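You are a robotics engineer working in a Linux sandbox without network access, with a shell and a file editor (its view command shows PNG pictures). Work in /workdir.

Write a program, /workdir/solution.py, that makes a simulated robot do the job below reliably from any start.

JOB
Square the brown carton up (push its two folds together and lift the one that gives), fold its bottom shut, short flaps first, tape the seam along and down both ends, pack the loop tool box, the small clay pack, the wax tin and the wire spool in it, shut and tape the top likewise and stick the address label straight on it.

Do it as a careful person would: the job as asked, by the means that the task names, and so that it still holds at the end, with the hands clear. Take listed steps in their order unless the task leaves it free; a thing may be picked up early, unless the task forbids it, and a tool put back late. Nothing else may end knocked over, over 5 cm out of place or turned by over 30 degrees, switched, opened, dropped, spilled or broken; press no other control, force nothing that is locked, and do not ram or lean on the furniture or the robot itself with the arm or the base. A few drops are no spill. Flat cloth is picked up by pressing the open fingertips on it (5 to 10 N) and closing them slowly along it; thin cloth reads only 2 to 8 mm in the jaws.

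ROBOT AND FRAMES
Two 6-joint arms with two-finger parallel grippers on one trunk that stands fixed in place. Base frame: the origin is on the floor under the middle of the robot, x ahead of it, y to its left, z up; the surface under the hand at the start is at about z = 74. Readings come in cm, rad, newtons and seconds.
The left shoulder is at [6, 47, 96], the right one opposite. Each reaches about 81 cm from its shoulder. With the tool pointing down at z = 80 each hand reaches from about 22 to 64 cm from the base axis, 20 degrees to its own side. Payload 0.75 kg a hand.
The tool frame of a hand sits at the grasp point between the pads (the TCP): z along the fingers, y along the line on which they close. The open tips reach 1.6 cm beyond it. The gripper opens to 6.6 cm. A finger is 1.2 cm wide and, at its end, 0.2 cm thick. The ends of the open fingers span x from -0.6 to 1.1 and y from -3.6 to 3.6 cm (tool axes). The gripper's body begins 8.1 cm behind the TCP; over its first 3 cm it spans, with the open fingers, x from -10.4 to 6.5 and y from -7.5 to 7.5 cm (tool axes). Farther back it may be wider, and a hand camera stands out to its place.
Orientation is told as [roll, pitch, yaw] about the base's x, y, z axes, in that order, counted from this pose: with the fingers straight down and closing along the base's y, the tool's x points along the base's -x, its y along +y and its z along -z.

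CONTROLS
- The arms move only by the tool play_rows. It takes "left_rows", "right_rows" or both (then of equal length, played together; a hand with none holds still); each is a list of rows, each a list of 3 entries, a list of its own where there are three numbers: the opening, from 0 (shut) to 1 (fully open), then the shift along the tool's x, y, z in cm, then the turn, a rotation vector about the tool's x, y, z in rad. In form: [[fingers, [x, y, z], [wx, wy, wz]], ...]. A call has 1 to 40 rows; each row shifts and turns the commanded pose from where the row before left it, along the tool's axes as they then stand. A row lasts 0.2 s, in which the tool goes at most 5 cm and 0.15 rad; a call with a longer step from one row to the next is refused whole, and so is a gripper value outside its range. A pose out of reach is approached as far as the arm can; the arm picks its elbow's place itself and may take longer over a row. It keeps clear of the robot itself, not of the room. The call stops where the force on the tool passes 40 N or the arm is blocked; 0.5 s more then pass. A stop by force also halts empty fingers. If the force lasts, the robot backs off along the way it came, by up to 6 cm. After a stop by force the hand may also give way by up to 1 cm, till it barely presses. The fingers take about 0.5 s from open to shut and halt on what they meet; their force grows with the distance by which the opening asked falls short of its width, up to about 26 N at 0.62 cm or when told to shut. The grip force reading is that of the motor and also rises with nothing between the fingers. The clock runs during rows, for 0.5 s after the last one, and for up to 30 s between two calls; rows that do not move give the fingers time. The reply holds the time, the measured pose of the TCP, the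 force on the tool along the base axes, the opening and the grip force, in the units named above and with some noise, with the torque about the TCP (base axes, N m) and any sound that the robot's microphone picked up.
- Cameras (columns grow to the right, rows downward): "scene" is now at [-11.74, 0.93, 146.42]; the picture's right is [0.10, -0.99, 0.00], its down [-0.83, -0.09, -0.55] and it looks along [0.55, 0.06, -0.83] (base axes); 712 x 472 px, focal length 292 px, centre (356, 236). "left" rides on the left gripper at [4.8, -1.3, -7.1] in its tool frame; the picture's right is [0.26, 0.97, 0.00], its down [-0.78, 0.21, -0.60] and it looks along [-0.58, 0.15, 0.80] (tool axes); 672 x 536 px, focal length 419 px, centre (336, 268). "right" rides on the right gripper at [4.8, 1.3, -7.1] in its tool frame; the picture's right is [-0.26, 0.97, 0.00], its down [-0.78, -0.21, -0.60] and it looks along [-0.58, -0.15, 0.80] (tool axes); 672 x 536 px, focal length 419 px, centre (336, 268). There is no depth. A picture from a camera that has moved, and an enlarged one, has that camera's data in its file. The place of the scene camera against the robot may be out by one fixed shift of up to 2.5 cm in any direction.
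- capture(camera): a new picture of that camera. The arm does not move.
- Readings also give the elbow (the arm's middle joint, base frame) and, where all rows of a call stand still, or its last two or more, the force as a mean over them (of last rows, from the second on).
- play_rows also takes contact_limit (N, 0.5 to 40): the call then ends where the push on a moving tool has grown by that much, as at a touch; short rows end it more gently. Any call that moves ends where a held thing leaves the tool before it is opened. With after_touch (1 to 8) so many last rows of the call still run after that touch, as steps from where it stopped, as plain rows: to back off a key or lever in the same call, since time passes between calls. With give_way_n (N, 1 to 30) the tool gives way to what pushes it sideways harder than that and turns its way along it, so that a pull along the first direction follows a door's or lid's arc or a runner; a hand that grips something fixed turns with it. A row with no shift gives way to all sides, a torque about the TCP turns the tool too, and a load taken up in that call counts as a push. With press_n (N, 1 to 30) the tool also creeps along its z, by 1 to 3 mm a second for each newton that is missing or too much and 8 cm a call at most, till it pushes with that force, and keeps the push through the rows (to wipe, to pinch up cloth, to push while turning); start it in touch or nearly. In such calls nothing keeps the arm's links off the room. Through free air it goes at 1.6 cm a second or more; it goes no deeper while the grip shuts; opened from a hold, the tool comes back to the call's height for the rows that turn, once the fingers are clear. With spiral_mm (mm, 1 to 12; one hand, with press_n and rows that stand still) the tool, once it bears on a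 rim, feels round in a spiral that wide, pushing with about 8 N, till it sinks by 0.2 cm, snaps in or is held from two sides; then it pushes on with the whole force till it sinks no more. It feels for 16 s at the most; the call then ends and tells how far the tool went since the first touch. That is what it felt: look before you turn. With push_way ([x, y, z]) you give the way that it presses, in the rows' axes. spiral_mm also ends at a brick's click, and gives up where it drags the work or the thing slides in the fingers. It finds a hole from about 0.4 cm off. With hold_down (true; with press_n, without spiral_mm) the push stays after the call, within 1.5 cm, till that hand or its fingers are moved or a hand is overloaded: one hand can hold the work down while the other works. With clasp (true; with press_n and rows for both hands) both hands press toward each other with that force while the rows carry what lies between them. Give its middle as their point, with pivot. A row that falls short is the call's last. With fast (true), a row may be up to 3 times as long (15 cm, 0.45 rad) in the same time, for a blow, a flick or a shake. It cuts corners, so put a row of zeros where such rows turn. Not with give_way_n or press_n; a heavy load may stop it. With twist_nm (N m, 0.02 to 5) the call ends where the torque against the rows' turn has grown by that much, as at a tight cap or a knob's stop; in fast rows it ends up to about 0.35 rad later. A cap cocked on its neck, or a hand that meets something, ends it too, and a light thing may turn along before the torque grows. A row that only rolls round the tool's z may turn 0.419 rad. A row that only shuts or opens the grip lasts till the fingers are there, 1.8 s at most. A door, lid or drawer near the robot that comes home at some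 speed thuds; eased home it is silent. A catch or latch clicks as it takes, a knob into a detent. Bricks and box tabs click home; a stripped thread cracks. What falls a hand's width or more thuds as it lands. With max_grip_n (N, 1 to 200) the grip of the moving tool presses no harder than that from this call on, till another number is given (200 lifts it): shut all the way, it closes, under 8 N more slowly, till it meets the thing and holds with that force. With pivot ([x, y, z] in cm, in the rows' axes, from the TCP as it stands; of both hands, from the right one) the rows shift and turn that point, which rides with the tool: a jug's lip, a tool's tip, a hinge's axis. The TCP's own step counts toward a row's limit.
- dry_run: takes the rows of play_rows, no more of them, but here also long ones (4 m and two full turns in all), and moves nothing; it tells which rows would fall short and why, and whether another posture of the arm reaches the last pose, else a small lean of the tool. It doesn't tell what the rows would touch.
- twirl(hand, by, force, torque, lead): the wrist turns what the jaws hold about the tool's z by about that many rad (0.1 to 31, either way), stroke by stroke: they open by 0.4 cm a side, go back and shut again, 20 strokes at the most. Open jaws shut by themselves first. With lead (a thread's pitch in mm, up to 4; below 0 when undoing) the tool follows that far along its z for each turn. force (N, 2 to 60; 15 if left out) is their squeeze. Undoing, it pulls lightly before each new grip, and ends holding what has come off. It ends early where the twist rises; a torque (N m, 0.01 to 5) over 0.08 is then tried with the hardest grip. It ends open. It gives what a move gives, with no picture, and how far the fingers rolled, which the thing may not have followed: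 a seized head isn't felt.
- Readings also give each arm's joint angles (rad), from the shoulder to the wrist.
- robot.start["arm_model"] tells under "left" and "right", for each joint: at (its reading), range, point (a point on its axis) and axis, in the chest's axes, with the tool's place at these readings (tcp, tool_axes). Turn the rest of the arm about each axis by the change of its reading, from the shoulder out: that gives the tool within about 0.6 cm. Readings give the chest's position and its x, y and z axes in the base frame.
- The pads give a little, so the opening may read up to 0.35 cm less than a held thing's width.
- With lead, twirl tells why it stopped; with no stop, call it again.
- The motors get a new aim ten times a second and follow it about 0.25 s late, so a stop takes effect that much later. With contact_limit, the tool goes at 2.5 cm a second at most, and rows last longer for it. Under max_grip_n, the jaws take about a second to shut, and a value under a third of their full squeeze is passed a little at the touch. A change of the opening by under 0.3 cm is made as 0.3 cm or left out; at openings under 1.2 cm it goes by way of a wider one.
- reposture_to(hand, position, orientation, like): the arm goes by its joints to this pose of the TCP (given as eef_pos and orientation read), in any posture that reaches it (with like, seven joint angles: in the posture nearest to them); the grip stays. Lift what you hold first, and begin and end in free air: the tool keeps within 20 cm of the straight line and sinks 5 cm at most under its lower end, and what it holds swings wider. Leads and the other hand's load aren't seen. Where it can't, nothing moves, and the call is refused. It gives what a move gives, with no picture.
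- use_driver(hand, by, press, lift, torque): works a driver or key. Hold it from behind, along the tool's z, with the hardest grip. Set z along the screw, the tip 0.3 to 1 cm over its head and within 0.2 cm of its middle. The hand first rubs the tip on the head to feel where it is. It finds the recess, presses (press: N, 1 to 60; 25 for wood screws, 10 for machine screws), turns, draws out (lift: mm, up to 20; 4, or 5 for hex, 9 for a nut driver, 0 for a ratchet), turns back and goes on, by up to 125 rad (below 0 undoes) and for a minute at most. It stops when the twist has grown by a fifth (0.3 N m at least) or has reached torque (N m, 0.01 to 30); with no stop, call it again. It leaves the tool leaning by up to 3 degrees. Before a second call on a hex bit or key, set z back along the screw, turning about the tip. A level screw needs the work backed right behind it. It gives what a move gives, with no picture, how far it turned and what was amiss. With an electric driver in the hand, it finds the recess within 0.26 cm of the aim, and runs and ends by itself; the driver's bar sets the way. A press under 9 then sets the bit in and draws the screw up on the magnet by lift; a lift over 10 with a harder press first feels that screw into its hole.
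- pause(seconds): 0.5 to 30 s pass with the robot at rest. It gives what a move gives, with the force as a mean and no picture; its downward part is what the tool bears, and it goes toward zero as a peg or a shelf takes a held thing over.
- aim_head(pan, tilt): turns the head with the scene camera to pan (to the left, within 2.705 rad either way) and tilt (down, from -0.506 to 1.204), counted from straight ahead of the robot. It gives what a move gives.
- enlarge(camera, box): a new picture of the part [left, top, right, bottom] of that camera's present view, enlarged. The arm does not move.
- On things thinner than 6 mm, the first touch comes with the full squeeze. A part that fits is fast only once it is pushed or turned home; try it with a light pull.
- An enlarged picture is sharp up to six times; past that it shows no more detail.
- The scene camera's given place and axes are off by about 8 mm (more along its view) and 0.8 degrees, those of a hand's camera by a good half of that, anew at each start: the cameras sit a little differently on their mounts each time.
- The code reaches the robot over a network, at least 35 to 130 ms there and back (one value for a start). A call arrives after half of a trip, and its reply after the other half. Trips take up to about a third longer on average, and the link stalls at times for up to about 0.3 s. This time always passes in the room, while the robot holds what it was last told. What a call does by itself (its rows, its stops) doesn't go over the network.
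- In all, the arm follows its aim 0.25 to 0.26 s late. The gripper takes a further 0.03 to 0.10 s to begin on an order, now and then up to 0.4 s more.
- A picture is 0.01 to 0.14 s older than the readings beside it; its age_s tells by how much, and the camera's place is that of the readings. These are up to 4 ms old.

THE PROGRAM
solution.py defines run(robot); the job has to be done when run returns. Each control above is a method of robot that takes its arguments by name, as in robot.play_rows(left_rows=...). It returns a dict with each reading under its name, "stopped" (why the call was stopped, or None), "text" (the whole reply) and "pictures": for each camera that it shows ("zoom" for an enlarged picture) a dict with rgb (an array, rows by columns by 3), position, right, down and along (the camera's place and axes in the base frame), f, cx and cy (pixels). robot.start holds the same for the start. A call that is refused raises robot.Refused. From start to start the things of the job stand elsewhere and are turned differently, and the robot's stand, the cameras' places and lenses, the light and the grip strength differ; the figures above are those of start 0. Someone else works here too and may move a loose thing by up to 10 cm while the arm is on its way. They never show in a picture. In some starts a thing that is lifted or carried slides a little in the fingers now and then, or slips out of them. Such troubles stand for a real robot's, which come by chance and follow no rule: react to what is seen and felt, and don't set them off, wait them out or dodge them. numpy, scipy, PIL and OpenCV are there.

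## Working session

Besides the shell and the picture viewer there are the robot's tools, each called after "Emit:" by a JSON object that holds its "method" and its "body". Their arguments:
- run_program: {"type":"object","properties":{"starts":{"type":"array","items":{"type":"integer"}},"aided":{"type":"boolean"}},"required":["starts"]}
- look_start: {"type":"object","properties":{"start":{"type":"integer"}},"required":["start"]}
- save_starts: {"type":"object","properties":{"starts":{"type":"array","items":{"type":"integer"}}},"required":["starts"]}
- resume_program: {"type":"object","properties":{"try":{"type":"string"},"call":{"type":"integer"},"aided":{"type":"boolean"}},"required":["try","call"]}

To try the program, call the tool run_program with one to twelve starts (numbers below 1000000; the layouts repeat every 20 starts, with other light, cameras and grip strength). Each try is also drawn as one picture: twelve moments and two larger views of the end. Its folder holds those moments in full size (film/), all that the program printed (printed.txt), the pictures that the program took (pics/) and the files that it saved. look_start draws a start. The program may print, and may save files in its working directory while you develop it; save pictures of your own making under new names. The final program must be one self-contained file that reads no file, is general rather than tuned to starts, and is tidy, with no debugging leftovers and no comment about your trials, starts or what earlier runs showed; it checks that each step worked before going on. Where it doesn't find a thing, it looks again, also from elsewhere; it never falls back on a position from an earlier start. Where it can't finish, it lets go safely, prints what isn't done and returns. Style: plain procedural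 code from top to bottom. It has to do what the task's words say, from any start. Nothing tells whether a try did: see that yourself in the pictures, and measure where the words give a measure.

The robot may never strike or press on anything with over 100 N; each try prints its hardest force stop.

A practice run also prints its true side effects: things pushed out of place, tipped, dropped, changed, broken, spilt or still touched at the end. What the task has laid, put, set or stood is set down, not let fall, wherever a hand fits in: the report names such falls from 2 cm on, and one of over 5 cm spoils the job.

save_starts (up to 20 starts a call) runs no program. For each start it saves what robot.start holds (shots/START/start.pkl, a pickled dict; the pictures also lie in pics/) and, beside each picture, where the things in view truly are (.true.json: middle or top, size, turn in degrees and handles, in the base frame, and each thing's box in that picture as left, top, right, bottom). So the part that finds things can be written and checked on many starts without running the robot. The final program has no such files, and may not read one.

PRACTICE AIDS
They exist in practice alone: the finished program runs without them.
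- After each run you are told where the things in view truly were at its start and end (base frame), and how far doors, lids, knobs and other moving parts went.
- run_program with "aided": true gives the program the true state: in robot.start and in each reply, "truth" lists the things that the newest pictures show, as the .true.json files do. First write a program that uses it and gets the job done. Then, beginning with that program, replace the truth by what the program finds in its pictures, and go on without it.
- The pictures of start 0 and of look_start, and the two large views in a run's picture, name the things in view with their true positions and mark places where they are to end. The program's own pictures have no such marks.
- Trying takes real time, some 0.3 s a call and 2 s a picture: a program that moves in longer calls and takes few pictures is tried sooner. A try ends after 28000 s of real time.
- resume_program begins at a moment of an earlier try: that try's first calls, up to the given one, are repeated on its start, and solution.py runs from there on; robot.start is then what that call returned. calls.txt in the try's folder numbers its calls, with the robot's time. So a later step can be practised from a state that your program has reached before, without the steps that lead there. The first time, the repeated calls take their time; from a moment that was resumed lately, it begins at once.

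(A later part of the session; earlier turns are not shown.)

Emit:
{"method": "run_program", "body": {"starts": [255,242,244,120,121,129,131,138], "aided": true}}

```text
start 255: the program ran to its end; ended at 346 s after 183 calls; force stops 4, the hardest at 43 N; side effects: none; picture: runs/148_start255/film.png
truly, at the start (base frame, cm): brown carton middle [44.6, -11.6, 74.2], turned -93.0 degrees; loop tool box middle [38.7, 16.7, 75.2], turned -25.0 degrees; brown carton inside top [40.3, -11.4, 81.8], turned -93.0 degrees; small clay pack middle [34.4, 29.3, 75.6], turned -71.0 degrees; wax tin middle [49.8, 26.8, 75.3], turned -18.0 degrees; wire spool middle [38.2, 7.1, 75.7], turned -124.0 degrees; address label middle [55.6, 11.8, 81.5], turned -96.0 degrees; brown carton left bottom flap middle [36.5, -7.7, 74.8], turned to 0.0 degrees (shut 90.0, open 0.0); brown carton front bottom flap middle [35.9, -11.2, 74.2], turned to 0.0 degrees (shut 90.0, open 0.0); brown carton left wall middle [44.7, -8.1, 74.8], turned to 2.0 degrees (shut 90.0, open 0.0); brown carton back bottom flap middle [35.2, -26.1, 75.1], turned to 0.0 degrees (shut 90.0, open 0.0); brown carton back wall middle [43.9, -26.5, 75.1], turned to 178.0 degrees (shut 90.0, open 0.0); lid middle [41.0, 42.5, 84.6], turned -90.0 degrees; brown carton left top flap middle [52.9, -8.4, 74.8], turned to 0.0 degrees (shut 90.0, open 0.0); brown carton front top flap middle [53.2, -12.0, 74.2], turned to 0.0 degrees (shut 90.0, open 0.0); brown carton back top flap middle [52.5, -26.9, 75.1], turned to 0.0 degrees (shut 90.0, open 0.0)
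truly, at the end (base frame, cm): brown carton middle [44.6, -11.6, 74.2], turned -93.0 degrees; loop tool box middle [38.7, 16.7, 75.2], turned -25.0 degrees; brown carton inside top [40.3, -11.4, 81.8], turned -93.0 degrees; small clay pack middle [34.4, 29.3, 75.6], turned -71.0 degrees; wax tin middle [49.8, 26.8, 75.3], turned -18.0 degrees; wire spool middle [27.4, 23.6, 75.7], turned 157.0 degrees; address label middle [55.6, 11.8, 81.5], turned -96.0 degrees; lid middle [41.0, 42.5, 84.6], turned -90.0 degrees; lid middle [41.0, -72.0, 84.6], turned -90.0 degrees; shellac tub middle [41.0, 42.5, 79.4], turned -90.0 degrees; red tape gun middle [39.7, -47.2, 76.7], turned -27.0 degrees; clay slip tub middle [41.0, -72.0, 79.4], turned -90.0 degrees; brown carton right bottom flap middle [35.5, -29.7, 74.4], turned to -0.0 degrees (shut 90.0, open 0.0)
truly, parts that move: brown carton left bottom flap turns from 90 (shut) to 0 (open) degrees: 0 at the start, 0 to 0 on the way, 0 at the end; brown carton front bottom flap turns from 90 (shut) to 0 (open) degrees: 0 at the start, 0 to 0 on the way, 0 at the end; brown carton left wall turns from 90 (shut) to 0 (open) degrees: 2 at the start, 2 to 2 on the way, 2 at the end; brown carton back bottom flap turns from 90 (shut) to 0 (open) degrees: 0 at the start, 0 to 0 on the way, 0 at the end; brown carton back wall turns from 90 (shut) to 0 (open) degrees: 178 at the start, 178 to 178 on the way, 178 at the end; brown carton left top flap turns from 90 (shut) to 0 (open) degrees: 0 at the start, 0 to 0 on the way, 0 at the end; brown carton front top flap turns from 90 (shut) to 0 (open) degrees: 0 at the start, 0 to 0 on the way, 0 at the end; brown carton back top flap turns from 90 (shut) to 0 (open) degrees: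 0 at the start, 0 to 0 on the way, 0 at the end
While trying to flip: stopped in row 8 (right hand): the force on the tool passed its limit at 42 N (the readings are from after the stop); the commanded pose is now the measured one
FAILED flip

start 242: the program ran to its end; ended at 814 s after 467 calls; force stops 0; side effects: none; picture: runs/148_start242/film.png
truly, at the start (base frame, cm): brown carton middle [50.0, -13.1, 74.2], turned -114.0 degrees; loop tool box middle [50.3, 21.0, 75.2], turned 1.0 degrees; brown carton inside top [46.1, -11.4, 81.8], turned -114.0 degrees; small clay pack middle [46.2, 11.0, 75.6], turned 69.0 degrees; wax tin middle [44.5, 29.7, 75.3], turned -152.0 degrees; wire spool middle [63.4, 33.4, 75.7], turned -176.0 degrees; address label middle [63.4, 15.1, 81.5], turned -78.0 degrees; brown carton back bottom flap middle [36.0, -23.3, 75.1], turned to 0.0 degrees (shut 90.0, open 0.0); brown carton front bottom flap middle [42.1, -9.6, 74.2], turned to 0.0 degrees (shut 90.0, open 0.0); brown carton left bottom flap middle [43.9, -6.5, 74.8], turned to 0.0 degrees (shut 90.0, open 0.0); brown carton back wall middle [43.9, -26.8, 75.1], turned to 178.0 degrees (shut 90.0, open 0.0); lid middle [51.0, 42.5, 84.6], turned -90.0 degrees; brown carton left wall middle [51.4, -9.9, 74.8], turned to 2.0 degrees (shut 90.0, open 0.0); shellac tub middle [51.0, 42.5, 79.4], turned -90.0 degrees; label feeder middle [66.0, 15.7, 77.7], turned -78.0 degrees; brown carton back top flap middle [51.8, -30.3, 75.1], turned to 0.0 degrees (shut 90.0, open 0.0)
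truly, at the end (base frame, cm): brown carton middle [50.4, -13.2, 74.2], turned -119.0 degrees; loop tool box middle [50.2, 21.4, 75.2], turned -1.0 degrees; brown carton inside top [46.7, -11.2, 81.8], turned -119.0 degrees; small clay pack middle [36.5, 37.6, 75.6], turned 80.0 degrees; wax tin middle [44.5, 29.7, 75.3], turned -152.0 degrees; wire spool middle [63.4, 33.4, 75.7], turned -176.0 degrees; address label middle [63.4, 15.1, 81.5], turned -78.0 degrees; lid middle [51.0, 42.5, 84.6], turned -90.0 degrees; lid middle [51.0, -72.0, 84.6], turned -90.0 degrees; shellac tub middle [51.0, 42.5, 79.4], turned -90.0 degrees; clay slip tub middle [51.0, -72.0, 79.4], turned -90.0 degrees
truly, parts that move: brown carton back bottom flap turns from 90 (shut) to 0 (open) degrees: 0 at the start, 0 to 0 on the way, 0 at the end; brown carton front bottom flap turns from 90 (shut) to 0 (open) degrees: 0 at the start, 0 to 0 on the way, 0 at the end; brown carton left bottom flap turns from 90 (shut) to 0 (open) degrees: 0 at the start, 0 to 0 on the way, 0 at the end; brown carton back wall turns from 90 (shut) to 0 (open) degrees: 178 at the start, 178 to 178 on the way, 178 at the end; brown carton left wall turns from 90 (shut) to 0 (open) degrees: 2 at the start, 2 to 2 on the way, 2 at the end; brown carton back top flap turns from 90 (shut) to 0 (open) degrees: 0 at the start, 0 to 0.1 on the way, 0.1 at the end; brown carton front top flap turns from 90 (shut) to 0 (open) degrees: 0 at the start, 0 to 0 on the way, 0 at the end; brown carton left top flap turns from 90 (shut) to 0 (open) degrees: 0 at the start, 0 to 0 on the way, 0 at the end
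While trying to make room: the clay pack is not in the left hand

start 244: the program ran to its end; ended at 768 s after 447 calls; force stops 4, the hardest at 40 N; side effects: none; picture: runs/148_start244/film.png
truly, at the start (base frame, cm): brown carton middle [36.7, -13.4, 74.2], turned -68.0 degrees; loop tool box middle [40.3, 20.0, 75.2], turned 6.0 degrees; brown carton inside top [32.8, -15.0, 81.8], turned -68.0 degrees; small clay pack middle [42.4, 32.2, 75.6], turned -3.0 degrees; wax tin middle [33.5, 11.7, 75.3], turned 110.0 degrees; wire spool middle [32.1, 27.7, 75.7], turned 2.0 degrees; address label middle [58.5, 19.2, 81.5], turned -104.0 degrees; lid middle [46.0, 42.5, 84.6], turned -90.0 degrees; shellac tub middle [46.0, 42.5, 79.4], turned -90.0 degrees; brown carton left bottom flap middle [27.8, -13.3, 74.8], turned to 0.0 degrees (shut 90.0, open 0.0); label feeder middle [61.0, 18.6, 77.7], turned -104.0 degrees; brown carton front bottom flap middle [28.7, -16.7, 74.2], turned to 0.0 degrees (shut 90.0, open 0.0); brown carton left wall middle [35.4, -10.2, 74.8], turned to 2.0 degrees (shut 90.0, open 0.0); brown carton left top flap middle [43.0, -7.1, 74.8], turned to 0.0 degrees (shut 90.0, open 0.0); brown carton front top flap middle [44.7, -10.2, 74.2], turned to 0.0 degrees (shut 90.0, open 0.0); brown carton back bottom flap middle [34.4, -30.6, 75.1], turned to 0.0 degrees (shut 90.0, open 0.0)
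truly, at the end (base frame, cm): brown carton middle [36.1, -13.1, 74.2], turned -65.0 degrees; loop tool box middle [40.3, 20.0, 75.2], turned 6.0 degrees; brown carton inside top [32.3, -14.9, 81.8], turned -65.0 degrees; small clay pack middle [58.3, 33.2, 75.6], turned 1.0 degrees; wax tin middle [32.4, 37.2, 75.3], turned -169.0 degrees; wire spool middle [32.1, 27.7, 75.7], turned 2.0 degrees; address label middle [58.5, 19.2, 81.5], turned -104.0 degrees; lid middle [46.0, 42.5, 84.6], turned -90.0 degrees; lid middle [46.0, -72.0, 84.6], turned -90.0 degrees; shellac tub middle [46.0, 42.5, 79.4], turned -90.0 degrees; red tape gun middle [46.0, -51.8, 76.7], turned -26.0 degrees; clay slip tub middle [46.0, -72.0, 79.4], turned -90.0 degrees; brown carton right bottom flap middle [36.4, -33.4, 74.4], turned to 0.0 degrees (shut 90.0, open 0.0); brown carton back bottom flap middle [34.6, -30.3, 75.1], turned to 0.0 degrees (shut 90.0, open 0.0)
truly, parts that move: brown carton left bottom flap turns from 90 (shut) to 0 (open) degrees: 0 at the start, 0 to 0 on the way, 0 at the end; brown carton front bottom flap turns from 90 (shut) to 0 (open) degrees: 0 at the start, 0 to 0 on the way, 0 at the end; brown carton left wall turns from 90 (shut) to 0 (open) degrees: 2 at the start, 2 to 2 on the way, 2 at the end; brown carton left top flap turns from 90 (shut) to 0 (open) degrees: 0 at the start, 0 to 0 on the way, 0 at the end; brown carton front top flap turns from 90 (shut) to 0 (open) degrees: 0 at the start, 0 to 0 on the way, -0 at the end; brown carton back bottom flap turns from 90 (shut) to 0 (open) degrees: 0 at the start, 0 to 0 on the way, 0 at the end; brown carton back wall turns from 90 (shut) to 0 (open) degrees: 178 at the start, 178 to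 178 on the way, 178 at the end; brown carton back top flap turns from 90 (shut) to 0 (open) degrees: 0 at the start, 0 to 0.5 on the way, 0.5 at the end
While trying to make room: the clay pack has been moved
While trying to leave the tape gun lying in its place: the gun's handle is not in the right hand
While trying to flip: stopped in row 8 (right hand): the force on the tool passed its limit at 40 N (the readings are from after the stop); the commanded pose is now the measured one
FAILED flip

start 120: the program ran to its end; ended at 783 s after 428 calls; force stops 0; side effects: none; picture: runs/148_start120/film.png
truly, at the start (base frame, cm): brown carton middle [50.0, -3.0, 74.2], turned -110.0 degrees; loop tool box middle [46.4, 32.8, 75.2], turned 85.0 degrees; brown carton inside top [46.0, -1.6, 81.8], turned -110.0 degrees; small clay pack middle [29.3, 13.8, 75.6], turned 82.0 degrees; wax tin middle [46.7, 15.9, 75.3], turned -165.0 degrees; wire spool middle [64.1, 35.3, 75.7], turned 173.0 degrees; address label middle [60.9, 23.7, 81.5], turned -104.0 degrees; brown carton back bottom flap middle [36.8, -14.3, 75.1], turned to 0.0 degrees (shut 90.0, open 0.0); brown carton back wall middle [45.0, -17.2, 75.1], turned to 178.0 degrees (shut 90.0, open 0.0); brown carton front bottom flap middle [41.8, -0.2, 74.2], turned to 0.0 degrees (shut 90.0, open 0.0); brown carton left bottom flap middle [43.4, 3.0, 74.8], turned to 0.0 degrees (shut 90.0, open 0.0); brown carton left wall middle [51.1, 0.3, 74.8], turned to 2.0 degrees (shut 90.0, open 0.0); brown carton back top flap middle [53.1, -20.1, 75.1], turned to 0.0 degrees (shut 90.0, open 0.0); brown carton front top flap middle [58.1, -5.9, 74.2], turned to 0.0 degrees (shut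 90.0, open 0.0); brown carton left top flap middle [58.9, -2.5, 74.8], turned to 0.0 degrees (shut 90.0, open 0.0); red tape gun middle [48.4, -38.3, 76.9], turned 5.0 degrees
truly, at the end (base frame, cm): loop tool box middle [46.4, 32.8, 75.2], turned 85.0 degrees; brown carton inside top [42.3, 1.0, 81.8], turned -88.0 degrees; small clay pack middle [34.0, 31.2, 75.6], turned 179.0 degrees; wax tin middle [46.7, 15.9, 75.3], turned -165.0 degrees; wire spool middle [64.1, 35.3, 75.7], turned 173.0 degrees; address label middle [60.9, 23.7, 81.5], turned -104.0 degrees; lid middle [46.0, 52.5, 84.6], turned -90.0 degrees; lid middle [45.6, -62.3, 84.6], turned -87.0 degrees; shellac tub middle [46.0, 52.5, 79.4], turned -90.0 degrees; clay slip tub middle [45.6, -62.3, 79.4], turned -87.0 degrees
truly, parts that move: brown carton back bottom flap turns from 90 (shut) to 0 (open) degrees: 0 at the start, 0 to 0.4 on the way, 0.3 at the end; brown carton back wall turns from 90 (shut) to 0 (open) degrees: 178 at the start, 178 to 178 on the way, 178 at the end; brown carton front bottom flap turns from 90 (shut) to 0 (open) degrees: 0 at the start, 0 to 0.3 on the way, 0.2 at the end; brown carton left bottom flap turns from 90 (shut) to 0 (open) degrees: 0 at the start, 0 to 0 on the way, 0 at the end; brown carton left wall turns from 90 (shut) to 0 (open) degrees: 2 at the start, 2 to 2 on the way, 2 at the end; brown carton back top flap turns from 90 (shut) to 0 (open) degrees: 0 at the start, 0 to 0.5 on the way, 0.5 at the end; brown carton front top flap turns from 90 (shut) to 0 (open) degrees: 0 at the start, 0 to 0.2 on the way, 0.2 at the end; brown carton left top flap turns from 90 (shut) to 0 (open) degrees: 0 at the start, 0 to 0.1 on the way,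 0.1 at the end
While trying to leave the tape gun lying in its place: the gun's handle is not in the right hand

start 121: the program ran to its end; ended at 444 s after 258 calls; force stops 1, the hardest at 40 N; side effects: none; picture: runs/148_start121/film.png
truly, at the start (base frame, cm): brown carton middle [46.1, -10.1, 74.2], turned -80.0 degrees; loop tool box middle [43.2, 26.8, 75.2], turned 101.0 degrees; brown carton inside top [42.0, -10.8, 81.8], turned -80.0 degrees; small clay pack middle [36.1, 14.3, 75.6], turned -170.0 degrees; wax tin middle [32.1, 5.7, 75.3], turned -168.0 degrees; wire spool middle [56.7, 23.4, 75.7], turned 171.0 degrees; address label middle [59.7, 6.8, 81.5], turned -80.0 degrees; brown carton left bottom flap middle [37.4, -8.1, 74.8], turned to 0.0 degrees (shut 90.0, open 0.0); brown carton front bottom flap middle [37.6, -11.6, 74.2], turned to 0.0 degrees (shut 90.0, open 0.0); brown carton left wall middle [45.5, -6.7, 74.8], turned to 2.0 degrees (shut 90.0, open 0.0); lid middle [46.0, 42.5, 84.6], turned -90.0 degrees; brown carton back bottom flap middle [40.2, -26.4, 75.1], turned to 0.0 degrees (shut 90.0, open 0.0); brown carton left top flap middle [53.6, -5.2, 74.8], turned to 0.0 degrees (shut 90.0, open 0.0); shellac tub middle [46.0, 42.5, 79.4], turned -90.0 degrees; brown carton front top flap middle [54.6, -8.6, 74.2], turned to 0.0 degrees (shut 90.0, open 0.0); brown carton back wall middle [48.7, -24.9, 75.1], turned to 178.0 degrees (shut 90.0, open 0.0)
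truly, at the end (base frame, cm): brown carton middle [46.1, -10.1, 74.2], turned -80.0 degrees; loop tool box middle [43.2, 26.8, 75.2], turned 101.0 degrees; brown carton inside top [42.0, -10.8, 81.8], turned -80.0 degrees; small clay pack middle [34.3, 27.3, 75.6], turned 99.0 degrees; wax tin middle [48.6, 13.7, 75.3], turned -139.0 degrees; wire spool middle [56.7, 23.4, 75.7], turned 171.0 degrees; address label middle [59.7, 6.8, 81.5], turned -80.0 degrees; lid middle [46.0, 42.5, 84.6], turned -90.0 degrees; lid middle [46.0, -72.0, 84.6], turned -90.0 degrees; red tape gun middle [39.9, -48.6, 76.7], turned -38.0 degrees; shellac tub middle [46.0, 42.5, 79.4], turned -90.0 degrees; clay slip tub middle [46.0, -72.0, 79.4], turned -90.0 degrees
truly, parts that move: brown carton left bottom flap turns from 90 (shut) to 0 (open) degrees: 0 at the start, 0 to 0 on the way, 0 at the end; brown carton front bottom flap turns from 90 (shut) to 0 (open) degrees: 0 at the start, 0 to 0 on the way, 0 at the end; brown carton left wall turns from 90 (shut) to 0 (open) degrees: 2 at the start, 2 to 2 on the way, 2 at the end; brown carton back bottom flap turns from 90 (shut) to 0 (open) degrees: 0 at the start, 0 to 0 on the way, 0 at the end; brown carton left top flap turns from 90 (shut) to 0 (open) degrees: 0 at the start, 0 to 0 on the way, 0 at the end; brown carton front top flap turns from 90 (shut) to 0 (open) degrees: 0 at the start, 0 to 0 on the way, 0 at the end; brown carton back wall turns from 90 (shut) to 0 (open) degrees: 178 at the start, 178 to 178 on the way, 178 at the end; brown carton back top flap turns from 90 (shut) to 0 (open) degrees: 0 at the start, 0 to 0 on the way, 0 at the end
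While trying to make room: the wax tin is not in the left hand
While trying to make room: the wax tin is not in the left hand
While trying to flip: stopped in row 8 (right hand): the force on the tool passed its limit at 40 N (the readings are from after the stop); the commanded pose is now the measured one
FAILED flip

start 129: the program ran to its end; ended at 262 s after 147 calls; force stops 1, the hardest at 40 N; side effects: none; picture: runs/148_start129/film.png
truly, at the start (base frame, cm): loop tool box middle [33.8, 10.9, 75.2], turned 12.0 degrees; brown carton inside top [33.6, -12.7, 81.8], turned -76.0 degrees; small clay pack middle [58.3, 37.4, 75.6], turned -20.0 degrees; wax tin middle [38.6, 20.4, 75.3], turned 109.0 degrees; wire spool middle [34.5, 31.1, 75.7], turned 176.0 degrees; address label middle [49.4, 16.7, 81.5], turned -65.0 degrees; brown carton left wall middle [36.8, -8.3, 74.8], turned to 2.0 degrees (shut 90.0, open 0.0); brown carton left bottom flap middle [28.8, -10.2, 74.8], turned to 0.0 degrees (shut 90.0, open 0.0); brown carton left top flap middle [44.8, -6.3, 74.8], turned to 0.0 degrees (shut 90.0, open 0.0); brown carton front bottom flap middle [29.3, -13.7, 74.2], turned to 0.0 degrees (shut 90.0, open 0.0); brown carton front top flap middle [46.0, -9.6, 74.2], turned to 0.0 degrees (shut 90.0, open 0.0); lid middle [41.0, 47.5, 84.6], turned -90.0 degrees; brown carton back wall middle [41.2, -26.2, 75.1], turned to 178.0 degrees (shut 90.0, open 0.0); brown carton back bottom flap middle [32.8, -28.3, 75.1], turned to 0.0 degrees (shut 90.0, open 0.0); label feeder middle [51.8, 17.8, 77.7], turned -65.0 degrees; brown carton back top flap middle [49.6, -24.2, 75.1], turned to 0.0 degrees (shut 90.0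, open 0.0)
truly, at the end (base frame, cm): brown carton middle [37.6, -11.7, 74.2], turned -76.0 degrees; loop tool box middle [43.8, 31.7, 75.2], turned 60.0 degrees; brown carton inside top [33.6, -12.7, 81.8], turned -76.0 degrees; small clay pack middle [58.3, 37.4, 75.6], turned -20.0 degrees; wax tin middle [38.6, 20.4, 75.3], turned 109.0 degrees; wire spool middle [34.5, 31.1, 75.7], turned 176.0 degrees; address label middle [49.4, 16.7, 81.5], turned -65.0 degrees; lid middle [41.0, 47.5, 84.6], turned -90.0 degrees; lid middle [41.0, -67.0, 84.6], turned -90.0 degrees; shellac tub middle [41.0, 47.5, 79.4], turned -90.0 degrees; clay slip tub middle [41.0, -67.0, 79.4], turned -90.0 degrees; red tape gun middle [48.1, -51.4, 76.7], turned -9.0 degrees; brown carton right bottom flap middle [34.0, -31.6, 74.4], turned to -0.0 degrees (shut 90.0, open 0.0); brown carton back bottom flap middle [32.8, -28.3, 75.1], turned to 0.0 degrees (shut 90.0, open 0.0)
truly, parts that move: brown carton left wall turns from 90 (shut) to 0 (open) degrees: 2 at the start, 2 to 2 on the way, 2 at the end; brown carton left bottom flap turns from 90 (shut) to 0 (open) degrees: 0 at the start, 0 to 0 on the way, 0 at the end; brown carton left top flap turns from 90 (shut) to 0 (open) degrees: 0 at the start, 0 to 0 on the way, 0 at the end; brown carton front bottom flap turns from 90 (shut) to 0 (open) degrees: 0 at the start, 0 to 0 on the way, 0 at the end; brown carton front top flap turns from 90 (shut) to 0 (open) degrees: 0 at the start, 0 to 0 on the way, 0 at the end; brown carton back wall turns from 90 (shut) to 0 (open) degrees: 178 at the start, 178 to 178 on the way, 178 at the end; brown carton back bottom flap turns from 90 (shut) to 0 (open) degrees: 0 at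 the start, 0 to 0 on the way, 0 at the end; brown carton back top flap turns from 90 (shut) to 0 (open) degrees: 0 at the start, 0 to 0 on the way, 0 at the end
While trying to flip: stopped in row 1 (right hand): the force on the tool passed its limit at 40 N (the readings are from after the stop); the commanded pose is now the measured one
FAILED flip

start 131: the program ran to its end; ended at 952 s after 502 calls; force stops 0; side effects: none; picture: runs/148_start131/film.png
truly, at the start (base frame, cm): brown carton middle [41.9, -7.4, 74.2], turned -70.0 degrees; loop tool box middle [61.0, 6.2, 75.2], turned 21.0 degrees; brown carton inside top [37.9, -8.8, 81.8], turned -70.0 degrees; small clay pack middle [39.3, 14.4, 75.6], turned 167.0 degrees; wax tin middle [47.5, 24.2, 75.3], turned 33.0 degrees; wire spool middle [41.5, 35.9, 75.7], turned -100.0 degrees; address label middle [64.5, 23.0, 81.5], turned -105.0 degrees; brown carton left bottom flap middle [32.9, -6.8, 74.8], turned to 0.0 degrees (shut 90.0, open 0.0); brown carton front bottom flap middle [33.7, -10.3, 74.2], turned to 0.0 degrees (shut 90.0, open 0.0); brown carton left wall middle [40.7, -4.1, 74.8], turned to 2.0 degrees (shut 90.0, open 0.0); brown carton left top flap middle [48.4, -1.3, 74.8], turned to 0.0 degrees (shut 90.0, open 0.0); brown carton back bottom flap middle [38.7, -24.4, 75.1], turned to 0.0 degrees (shut 90.0, open 0.0); brown carton front top flap middle [50.0, -4.5, 74.2], turned to 0.0 degrees (shut 90.0, open 0.0); brown carton back wall middle [46.9, -21.5, 75.1], turned to 178.0 degrees (shut 90.0, open 0.0); brown carton back top flap middle [55.0, -18.6, 75.1], turned to 0.0 degrees (shut 90.0, open 0.0); lid middle [51.0, 47.5, 84.6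], turned -90.0 degrees
truly, at the end (base frame, cm): brown carton middle [41.9, -7.4, 74.6], turned -70.0 degrees; loop tool box middle [57.1, 33.6, 75.2], turned 42.0 degrees; brown carton inside top [38.0, -9.0, 82.2], turned -70.0 degrees; small clay pack middle [45.3, 15.2, 75.6], turned 160.0 degrees; wax tin middle [47.5, 24.2, 75.3], turned 33.0 degrees; wire spool middle [41.5, 35.9, 75.7], turned -100.0 degrees; address label middle [64.5, 23.0, 81.5], turned -105.0 degrees; lid middle [51.0, 47.5, 84.6], turned -90.0 degrees; lid middle [51.0, -67.0, 84.6], turned -90.0 degrees; shellac tub middle [51.0, 47.5, 79.4], turned -90.0 degrees; clay slip tub middle [51.0, -67.0, 79.4], turned -90.0 degrees; red tape gun middle [40.8, -29.3, 83.6], turned 102.0 degrees
truly, parts that move: brown carton left bottom flap turns from 90 (shut) to 0 (open) degrees: 0 at the start, -0.4 to 0 on the way, -0.4 at the end; brown carton front bottom flap turns from 90 (shut) to 0 (open) degrees: 0 at the start, 0 to 0.8 on the way, 0.8 at the end; brown carton left wall turns from 90 (shut) to 0 (open) degrees: 2 at the start, 2 to 2 on the way, 2 at the end; brown carton left top flap turns from 90 (shut) to 0 (open) degrees: 0 at the start, 0 to 0 on the way, 0 at the end; brown carton back bottom flap turns from 90 (shut) to 0 (open) degrees: 0 at the start, 0 to 0.3 on the way, 0.3 at the end; brown carton front top flap turns from 90 (shut) to 0 (open) degrees: 0 at the start, 0 to 0 on the way, -0 at the end; brown carton back wall turns from 90 (shut) to 0 (open) degrees: 178 at the start, 178 to 178 on the way, 178 at the end; brown carton back top flap turns from 90 (shut) to 0 (open) degrees: 0 at the start, 0 to 0.1 on the way, 0.1 at the end
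While trying to leave the tape gun lying in its place: the gun's handle is not in the right hand
While trying to leave the tape gun lying in its place: the gun's handle is not in the right hand
While trying to leave the tape gun lying in its place: the gun's handle is not in the right hand
While trying to leave the tape gun lying in its place: the gun's handle is not in the right hand
While trying to leave the tape gun lying in its place: the gun's handle is not in the right hand
While trying to leave the tape gun lying in its place: the gun's handle is not in the right hand
While trying to leave the tape gun lying in its place: the gun's handle is not in the right hand
FAILED leave the tape gun lying in its place

start 138: the program ran to its end; ended at 401 s after 211 calls; force stops 3, the hardest at 41 N; side effects: none; picture: runs/148_start138/film.png
truly, at the start (base frame, cm): brown carton middle [41.4, -12.8, 74.2], turned -88.0 degrees; loop tool box middle [44.2, 18.0, 75.2], turned 78.0 degrees; brown carton inside top [37.2, -12.9, 81.8], turned -88.0 degrees; small clay pack middle [33.1, 5.3, 75.6], turned -74.0 degrees; wax tin middle [33.5, 16.5, 75.3], turned -65.0 degrees; wire spool middle [61.2, 26.7, 75.7], turned -144.0 degrees; address label middle [60.3, 8.8, 81.5], turned -62.0 degrees; brown carton left bottom flap middle [33.0, -9.5, 74.8], turned to 0.0 degrees (shut 90.0, open 0.0); brown carton front bottom flap middle [32.7, -13.1, 74.2], turned to 0.0 degrees (shut 90.0, open 0.0); brown carton left wall middle [41.2, -9.3, 74.8], turned to 2.0 degrees (shut 90.0, open 0.0); brown carton back bottom flap middle [33.3, -28.0, 75.1], turned to 0.0 degrees (shut 90.0, open 0.0); brown carton left top flap middle [49.5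, -9.0, 74.8], turned to 0.0 degrees (shut 90.0, open 0.0); lid middle [46.0, 42.5, 84.6], turned -90.0 degrees; brown carton back wall middle [41.9, -27.7, 75.1], turned to 178.0 degrees (shut 90.0, open 0.0); brown carton front top flap middle [50.0, -12.5, 74.2], turned to 0.0 degrees (shut 90.0, open 0.0); shellac tub middle [46.0, 42.5, 79.4], turned -90.0 degrees
truly, at the end (base frame, cm): brown carton middle [41.4, -12.8, 74.2], turned -88.0 degrees; loop tool box middle [44.2, 18.0, 75.2], turned 78.0 degrees; brown carton inside top [37.2, -12.9, 81.8], turned -88.0 degrees; small clay pack middle [34.0, 33.2, 75.6], turned -179.0 degrees; wax tin middle [36.3, 23.9, 75.3], turned 115.0 degrees; wire spool middle [61.2, 26.7, 75.7], turned -144.0 degrees; address label middle [60.3, 8.8, 81.5], turned -62.0 degrees; lid middle [46.0, 42.5, 84.6], turned -90.0 degrees; lid middle [46.0, -72.0, 84.6], turned -90.0 degrees; red tape gun middle [45.7, -49.8, 76.7], turned -11.0 degrees; shellac tub middle [46.0, 42.5, 79.4], turned -90.0 degrees; clay slip tub middle [46.0, -72.0, 79.4], turned -90.0 degrees; brown carton right bottom flap middle [33.8, -31.5, 74.4], turned to -0.0 degrees (shut 90.0, open 0.0); brown carton back bottom flap middle [33.3, -28.0, 75.1], turned to 0.0 degrees (shut 90.0, open 0.0)
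truly, parts that move: brown carton left bottom flap turns from 90 (shut) to 0 (open) degrees: 0 at the start, 0 to 0 on the way, 0 at the end; brown carton front bottom flap turns from 90 (shut) to 0 (open) degrees: 0 at the start, 0 to 0 on the way, 0 at the end; brown carton left wall turns from 90 (shut) to 0 (open) degrees: 2 at the start, 2 to 2 on the way, 2 at the end; brown carton back bottom flap turns from 90 (shut) to 0 (open) degrees: 0 at the start, 0 to 0 on the way, 0 at the end; brown carton left top flap turns from 90 (shut) to 0 (open) degrees: 0 at the start, 0 to 0 on the way, 0 at the end; brown carton back wall turns from 90 (shut) to 0 (open) degrees: 178 at the start, 178 to 178 on the way, 178 at the end; brown carton front top flap turns from 90 (shut) to 0 (open) degrees: 0 at the start, 0 to 0 on the way, 0 at the end; brown carton back top flap turns from 90 (shut) to 0 (open) degrees: 0 at the start, 0 to 0 on the way, 0 at the end
While trying to flip: stopped in row 8 (right hand): the force on the tool passed its limit at 41 N (the readings are from after the stop); the commanded pose is now the measured one
FAILED flip
```

```bash
cd /workdir; for s in 255 242 244 120 121 129 131 138; do echo "=== $s"; sed -n '/done 2 make/,$p' runs/148_start$s/log.txt | grep -E "flip to|no flip|replace|\] gun|MISHAP|at r tip|where|==" | sed 's/(the readings.*//; s/ next [-0-9.]*//; s/leave the tape gun lying in its place/TIDY/; s/ call [0-9]* t [0-9.]*//' | cut -c1-130 | grep -v "^\[[0-9]*\] gun 0... \[0. 0.\]" | head -34; done
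```

```text
=== 255
== done 2 make room tries 2 gun [43.4, -48.3] 5.0 [[41.0, -72.0]]
flip to [ 44. -45. -27.] 1
[131] MISHAP stopped in row 8 (right hand): the force on the tool passed its limit at 42 N 
[131] at r tip [ 31.  -41.2  76.4] e [0.5 0.  1.1] er [-0. -2. -0.] F [ 3.  1. -2.] w 2.16 q [ 0.2  0.2  2.5 -0.   0.4 -2.4]
where lay_gun:424 < flip:94
== FAILED 3 flip tries 1 gun [39.7, -47.2] -27.0 [[41.0, -72.0]]
=== 242
== done 2 make room tries 3 gun [53.4, -48.3] 5.0 [[51.0, -72.0]]
flip to [ 44. -48.  38.] -1
== done 3 flip tries 1 gun [43.6, -54.3] 38.0 [[51.0, -72.0]]
[178] gun 0.73 [  0. 180.] [ 47.5 -53.5  36.4] err [ 0.1 -0.7 -0.3] 38.0 176
[178] note replace 3 1 0 0 2.3
== done 4 TIDY tries 2 gun [53.5, -48.4] 6.0 [[51.0, -72.0]]
== done 5 toss tries 1 gun [52.9, -50.1] 55.0 [[51.0, -72.0]]
[249] gun 0.82 [-21.  90.] [ 55.5 -47.2  55.5] err [ 0.3 -0.5 -0.1] 55.0 90
[249] note replace 3 1 15 0 1.4
== done 6 TIDY tries 2 gun [53.0, -47.4] -4.0 [[51.0, -72.0]]
flip to [ 49. -50. -14.] 1
== done 7 flip tries 1 gun [45.7, -52.9] -15.0 [[51.0, -72.0]]
[322] gun 0.81 [  0. 180.] [ 49.6 -55.1 -16.1] err [ 0.4 -0.6 -0.3] -15.0 175
[322] note replace 6 1 0 0 1.9
== done 8 TIDY tries 2 gun [52.7, -48.6] 6.0 [[51.0, -72.0]]
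== done 9 toss tries 1 gun [55.8, -46.9] 71.0 [[51.0, -72.0]]
[391] gun 0.85 [-20.  90.] [ 57.6 -43.5  69.8]
[391] note replace 3 1 15 -15 2.0
[430] note replace 3 1 0 0 2.3
== done 10 TIDY tries 3 gun [53.6, -48.4] 5.0 [[51.0, -72.0]]
=== 244
== done 2 make room tries 4 gun [48.4, -48.3] 5.0 [[46.0, -72.0]]
flip to [ 51. -44.  64.] -1
== done 3 flip tries 1 gun [53.1, -49.3] 64.0 [[46.0, -72.0]]
[193] gun 0.70 [  0. 180.] [ 55.8 -46.4  61.5] err [ 0.2 -0.  -0.4] 63.0 174
[193] note replace 3 1 15 0 2.2
== done 4 TIDY tries 2 gun [49.0, -48.4] 6.0 [[46.0, -72.0]]
== done 5 toss tries 1 gun [49.3, -47.8] 58.0 [[46.0, -72.0]]
[264] gun 0.93 [-22.  90.] [ 51.5 -44.2  58.5] err [0.1 0.1 0.1] 58.0 90
[264] note replace 3 1 15 -15 2.0
[304] note replace 3 1 0 0 2.3
[312] MISHAP the gun's handle is not in the right hand
[312] at r tip [ 39.8 -45.7  80.9] e [ 0.   0.2 -2.3] er [ 0.  0. -0.] F [1. 0. 0.] w 0.0 q [0.  0.2 2.1 0.  0.8 0.3]
where replace_gun:453 < tidy_gun:464
[334] note replace 3 1 0 0 2.3
== done 6 TIDY tries 4 gun [48.3, -48.3] 5.0 [[46.0, -72.0]]
flip to [ 50. -49. -24.] 1
[395] MISHAP stopped in row 8 (right hand): the force on the tool passed its limit at 40 N 
[395] at r tip [ 36.2 -45.8  76.4] e [ 0.8 -0.1  1.2] er [-0. -2. -0.] F [5. 1. 2.] w 2.17 q [ 0.   0.3  2.3 -0.   0.5 -2.7]
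where lay_gun:424 < flip:94
== FAILED 7 flip tries 1 gun [46.0, -51.8] -26.0 [[46.0, -72.0]]
=== 120
== done 2 make room tries 2 gun [48.4, -38.3] 5.0 [[46.0, -62.0]]
flip to [ 46. -45. -27.] 1
== done 3 flip tries 1 gun [42.2, -47.3] -28.0 [[45.5, -62.3]]
[145] gun 0.93 [  0. 180.] [ 45.1 -49.2 -28.1] err [-0.1  0.2 -0.4] -29.0 174
[145] note replace 3 1 0 -15 2.1
== done 4 TIDY tries 2 gun [47.8, -36.9] -9.0 [[45.5, -62.3]]
== done 5 toss tries 1 gun [43.0, -40.5] 124.0 [[45.5, -62.3]]
[216] gun 0.93 [-21.  90.] [ 40.8 -36.9 123.4] err [-0.   0.3 -0.1] 124.0 90
[216] note replace 3 1 15 0 1.2
== done 6 TIDY tries 2 gun [48.2, -37.1] -1.0 [[45.5, -62.3]]
flip to [ 39. -44. -67.] -1
== done 7 flip tries 1 gun [34.2, -41.9] -68.0 [[45.6, -62.3]]
[293] gun 0.94 [  0. 180.] [ 35.  -45.4 -67.5] err [-0.2  0.2 -0.4] -69.0 174
[293] note replace 3 1 0 -15 2.1
== done 8 TIDY tries 2 gun [47.6, -36.7] -9.0 [[45.6, -62.3]]
== done 9 toss tries 1 gun [46.0, -40.0] 34.0 [[45.6, -62.3]]
[362] gun 0.84 [-20.  90.] [ 49.  -37.5  33.8] err [-0.4  0.3 -0. ] 34.0 90
[362] note replace 3 1 0 0 1.1
[369] MISHAP the gun's handle is not in the right hand
[369] at r tip [ 39.  -44.4  84. ] e [-0.  -0.1 -0.2] er [-0.  0.  1.] F [ 1. -1. -0.] w 0.0 q [ 0.1  0.2  2.1 -0.   0.9 -0.5]
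where replace_gun:453 < tidy_gun:464
[391] gun 0.83 [-20.  90.] [ 45.2 -40.1  34.5] err [-0.1  0.2 -0. ] 34.0 90
[391] note replace 3 1 0 0 0.9
== done 10 TIDY tries 3 gun [48.1, -37.1] -3.0 [[45.6, -62.3]]
=== 121
== done 2 make room tries 5 gun [48.4, -48.3] 5.0 [[46.0, -72.0]]
flip to [ 44. -47. -36.] 1
[229] MISHAP stopped in row 8 (right hand): the force on the tool passed its limit at 40 N 
[229] at r tip [ 31.4 -40.7  76.3] e [0.5 0.2 1. ] er [ 0. -1. -0.] F [-2.  0.  6.] w 2.16 q [ 0.3  0.2  2.5 -0.   0.5 -2.2]
where lay_gun:424 < flip:94
== FAILED 3 flip tries 1 gun [39.7, -48.7] -38.0 [[46.0, -72.0]]
=== 129
== done 2 make room tries 2 gun [43.4, -43.3] 5.0 [[41.0, -67.0]]
flip to [ 51. -47.  -9.] 1
[132] MISHAP stopped in row 1 (right hand): the force on the tool passed its limit at 40 N 
[132] at r tip [ 37.4 -47.8  76.4] e [ 0.5 -0.1  1.1] er [-0. -2. -0.] F [ 1. -0.  0.] w 3.16 q [-0.   0.3  2.3 -0.   0.5 -3. ]
where grip:311 < lay_gun:429 < flip:94
== FAILED 3 flip tries 1 gun [48.1, -51.4] -9.0 [[41.0, -67.0]]
=== 131
== done 2 make room tries 3 gun [53.4, -43.3] 5.0 [[51.0, -67.0]]
flip to [ 51. -40.  24.] 1
== done 3 flip tries 1 gun [51.6, -45.4] 24.0 [[51.0, -67.0]]
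[174] gun 0.68 [  0. 180.] [ 54.8 -44.5  22.5] err [-0.5  0.1 -0.3] 24.0 175
[174] note replace 3 1 0 0 2.3
== done 4 TIDY tries 2 gun [53.4, -43.6] 5.0 [[51.0, -67.0]]
== done 5 toss tries 1 gun [40.8, -29.3] 102.0 [[51.0, -67.0]]
[243] gun 0.08 [51. 90.] [ 41.2 -28.   91.9] err [ 0.5 -0.4 -0.5] 102.0 90
[247] gun 0.06 [50. 90.] [ 40.5 -28.1 101.2] err [ 0.  -0.5 -0.7] 102.0 90
[251] gun 0.07 [49. 90.] [ 40.8 -28.  100.9] err [ 0.3 -0.5 -0.7] 102.0 90
[255] gun 0.42 [174.  90.] [ 44.9 -33.5 -51. ] err [ 6.6 -7.3 -2.2] 102.0 90
[255] note replace 3 1 0 0 2.2
[259] MISHAP the gun's handle is not in the right hand
[259] at r tip [ 51.9 -42.4  78.9] e [-0.1  0.2 -0.1] er [0. 0. 0.] F [1. 0. 2.] w 0.0 q [0.1 0.6 1.6 0.  1.  1. ]
where grip:311 < replace_gun:450 < tidy_gun:464
[281] gun 0.08 [53. 90.] [ 41.1 -28.   88.1] err [ 0.3 -0.2 -0.1] 102.0 90
[285] gun 0.09 [51. 90.] [ 41.5 -28.5  93. ] err [ 0.8 -0.9 -0.5] 102.0 90
[289] gun 0.07 [49. 90.] [ 41.  -28.   99.4] err [ 0.5 -0.5 -0.7] 102.0 90
[293] gun 0.42 [174.  90.] [ 44.6 -33.5 -50.6] err [ 6.4 -7.3 -2.2] 102.0 90
[293] note replace 3 1 0 0 2.2
[297] MISHAP the gun's handle is not in the right hand
[297] at r tip [ 51.8 -42.4  79. ] e [-0.1  0.1 -0.2] er [ 0. -0. -0.] F [ 1. -1.  2.] w 0.0 q [0.1 0.6 1.6 0.  1.  1. ]
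where grip:311 < replace_gun:450 < tidy_gun:464
[319] gun 0.08 [53. 90.] [ 41.1 -28.   88.1] err [ 0.3 -0.2 -0.1] 102.0 90
[323] gun 0.10 [51. 90.] [ 41.6 -28.4  91.9] err [ 0.9 -0.7 -0.5] 102.0 90
[327] gun 0.07 [49. 90.] [ 41. -28.  99.] err [ 0.5 -0.5 -0.7] 102.0 90
[331] gun 0.41 [172.  90.] [ 44.5 -33.  -51.8] err [ 6.2 -6.9 -1.8] 102.0 90
[331] note replace 3 1 0 0 2.2
[335] MISHAP the gun's handle is not in the right hand
[335] at r tip [ 51.4 -42.1  79.5] e [-0.2  0.1 -0.3] er [ 0.  0. -0.] F [-0. -0.  1.] w 0.0 q [0.1 0.6 1.6 0.  1.  1. ]
where grip:311 < replace_gun:450 < tidy_gun:464
[357] gun 0.08 [53. 90.] [ 41.1 -28.   87.4] err [ 0.3 -0.2 -0.1] 102.0 90
[361] gun 0.09 [51. 90.] [ 41.4 -28.4  93.8] err [ 0.7 -0.7 -0.5] 102.0 90
[365] gun 0.07 [49. 90.] [ 41.  -27.9  99. ] err [ 0.5 -0.3 -0.7] 102.0 90
=== 138
== done 2 make room tries 3 gun [48.4, -48.3] 5.0 [[46.0, -72.0]]
flip to [ 49. -48. -11.] -1
[156] MISHAP stopped in row 8 (right hand): the force on the tool passed its limit at 41 N 
[156] at r tip [ 34.7 -47.2  76.7] e [ 0.7 -0.   1.4] er [-0. -2. -0.] F [2. 1. 6.] w 2.16 q [-0.   0.2  2.4 -0.   0.5  0.2]
where lay_gun:424 < flip:94
== FAILED 3 flip tries 1 gun [45.7, -49.8] -11.0 [[46.0, -72.0]]
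```

```bash
cd /workdir && for s in 242 244 120 131; do grep -A13 -m1 "gripped" runs/148_start$s/log.txt | grep " lay " | cut -c1-100; echo; done | sed 's/\[\[.*//' | head -48; grep -h " lay " runs/148_*/log.txt | python3 -c "
import sys,re
import numpy as np
v=[(np.linalg.norm(np.array(re.search(r' e \[(.*?)\]',l)[1].split(),float)),np.linalg.norm(np.array(re.search(r'F \[(.*?)\]',l)[1].split(),float))) for l in sys.stdin]
v=np.array(v); print(len(v),np.sort(v[:,0])[-6:].round(1),np.sort(v[:,1])[-6:].round())"
```

```text
[187]   lay [ 37. -58. 106.] lean 1 e [-0.1  0.  -0.5] er 1 F [-0. -0. -8.] 2.16 (123, 
[190]   lay [ 39. -47. 107.] lean 1 e [-0.1  0.  -0.3] er 1 F [-3. -0. -5.] 2.16 (124, 
[192]   lay [ 39. -47. 102.] lean 20 e [-0.1  0.1 -0.2] er 0 F [-6.  0. -7.] 2.16 (123, 
[194]   lay [ 39. -47. 103.] lean 14 e [-0.1  0.  -0.6] er 1 F [ 6.  0. -2.] 2.16 (89, 
[196]   lay [ 63. -49. 100.] lean 44 e [-0.2  0.2 -0.9] er 1 F [-7.  2. -5.] 2.16 (59, 
[198]   lay [ 61. -49.  96.] lean 44 e [-0.1  0.3 -0.7] er 1 F [ 8. -1. -2.] 2.16 (59, 
[200]   lay [ 57. -50.  95.] lean 40 e [ 0.1  0.3 -0.5] er 1 F [ 7. -0. -2.] 2.18 (52, 
[202]   lay [ 53. -50.  92.] lean 29 e [-0.   0.1 -0.3] er 1 F [ 6. -0. -3.] 2.18 
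[203]   lay [ 50. -50.  89.] lean 21 e [-0.1  0.2 -0.1] er 0 F [0. 0. 2.] 2.18 
[204]   lay [ 47. -51.  84.] lean 11 e [-0.1  0.  -0. ] er 0 F [ 1. -1.  1.] 2.18 
[205]   lay [ 47. -51.  78.] lean 1 e [ 0.4 -0.   1. ] er 1 F [-11.   0.  18.] 2.16 

[202]   lay [ 48. -56. 106.] lean 1 e [-0.1 -0.2 -0.6] er 1 F [-2.  0. -6.] 2.17 (137, 
[205]   lay [ 39. -47. 106.] lean 1 e [ 0.1  0.  -0.6] er 1 F [ 7.  0. -2.] 2.17 (122, 
[207]   lay [ 39. -47. 102.] lean 20 e [ 0.1 -0.  -0.2] er 0 F [-6. -1. -6.] 2.19 (137, 
[209]   lay [ 39. -47. 103.] lean 14 e [ 0.   0.  -0.6] er 1 F [ 6.  0. -3.] 2.17 (90, 
[211]   lay [ 58. -49. 100.] lean 44 e [-0.1 -0.3 -0.8] er 1 F [-7.  1. -5.] 2.17 (60, 
[213]   lay [ 56. -49.  96.] lean 45 e [-0.  -0.1 -0.3] er 1 F [ 5.  0. -0.] 2.17 (59, 
[215]   lay [ 52. -49.  95.] lean 40 e [ 0.  -0.  -0.2] er 1 F [ 7. -0. -2.] 2.19 (51, 
[217]   lay [ 48. -50.  92.] lean 29 e [-0.1 -0.1 -0.3] er 0 F [ 7. -0. -2.] 2.19 
[218]   lay [ 45. -50.  89.] lean 21 e [-0.  -0.1 -0.2] er 0 F [1. 0. 2.] 2.19 
[219]   lay [ 42. -50.  84.] lean 11 e [-0. -0.  0.] er 0 F [ 1. -1.  0.] 2.19 
[220]   lay [ 42. -51.  78.] lean 2 e [ 0.7 -0.2  1.3] er 2 F [-14.   1.  30.] 2.17 

[153]   lay [ 36. -41. 107.] lean 1 e [-0.2  0.2 -0.4] er 1 F [-0. -0. -8.] 2.17 (108, 
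[156]   lay [ 39. -37. 107.] lean 1 e [-0.1 -0.1 -0.4] er 1 F [-6. -2. -8.] 2.17 (109, 
[158]   lay [ 39. -37. 102.] lean 20 e [ 0.  -0.1 -0.4] er 0 F [-6. -2. -7.] 2.2 (112, 
[160]   lay [ 39. -37. 103.] lean 14 e [-0.1 -0.1 -0.7] er 1 F [ 6.  2. -2.] 2.17 (78, 
[162]   lay [ 57. -40. 100.] lean 44 e [-0.3  0.  -0.8] er 1 F [-7. -2. -4.] 2.17 (52, 
[164]   lay [ 54. -40.  95.] lean 44 e [-0.2  0.  -1.3] er 1 F [ 7.  2. -5.] 2.17 (54, 
[166]   lay [ 50. -39.  95.] lean 40 e [-0.   0.  -0.4] er 1 F [ 7.  1. -2.] 2.17 (53, 
[168]   lay [ 47. -38.  92.] lean 28 e [-0.1  0.  -0.5] er 1 F [ 5.  2. -3.] 2.17 
[169]   lay [ 44. -38.  89.] lean 21 e [ 0.   0.1 -0.2] er 1 F [ 2. -0.  1.] 2.2 
[170]   lay [ 41. -37.  84.] lean 11 e [ 0.  -0.  -0.1] er 1 F [1. 1. 1.] 2.2 
[171]   lay [ 41. -37.  78.] lean 2 e [0.5 0.1 1.2] er 2 F [-14.  -3.  26.] 2.2 

[181]   lay [ 43. -47. 106.] lean 1 e [ 0.1 -0.1 -0.8] er 2 F [ 1.  1. -8.] 2.18 (126, 
[184]   lay [ 39. -42. 107.] lean 1 e [ 0.3 -0.1 -0.5] er 1 F [ 6.  1. -2.] 2.18 (127, 
[186]   lay [ 39. -42. 102.] lean 20 e [ 0.1  0.  -0.2] er 0 F [-6. -1. -7.] 2.18 (119, 
[188]   lay [ 39. -42. 104.] lean 14 e [ 0.1 -0.1 -0.5] er 1 F [ 6.  1. -1.] 2.18 (85, 
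[190]   lay [ 63. -44. 100.] lean 44 e [-0.  -0.  -0.8] er 1 F [-7. -0. -4.] 2.18 (55, 
[192]   lay [ 60. -44.  95.] lean 44 e [-0.1 -0.1 -1.1] er 1 F [ 9.  1. -4.] 2.18 (55, 
[194]   lay [ 56. -45.  95.] lean 40 e [ 0.1 -0.  -0.2] er 1 F [ 7.  1. -2.] 2.18 (53, 
[196]   lay [ 52. -45.  93.] lean 29 e [ 0.1 -0.3  0. ] er 0 F [ 6.  1. -2.] 2.18 
[197]   lay [ 49. -45.  89.] lean 21 e [ 0.1 -0.2 -0. ] er 1 F [2. 0. 0.] 2.18 
[198]   lay [ 46. -46.  84.] lean 11 e [ 0.1 -0.2 -0. ] er 0 F [2. 0. 1.] 2.18 
[199]   lay [ 46. -46.  78.] lean 2 e [ 0.8 -0.2  1.5] er 2 F [-10.  -1.  20.] 2.18 

163 [1.3 1.4 1.4 1.5 1.5 1.7] [21. 22. 22. 29. 30. 33.]
```

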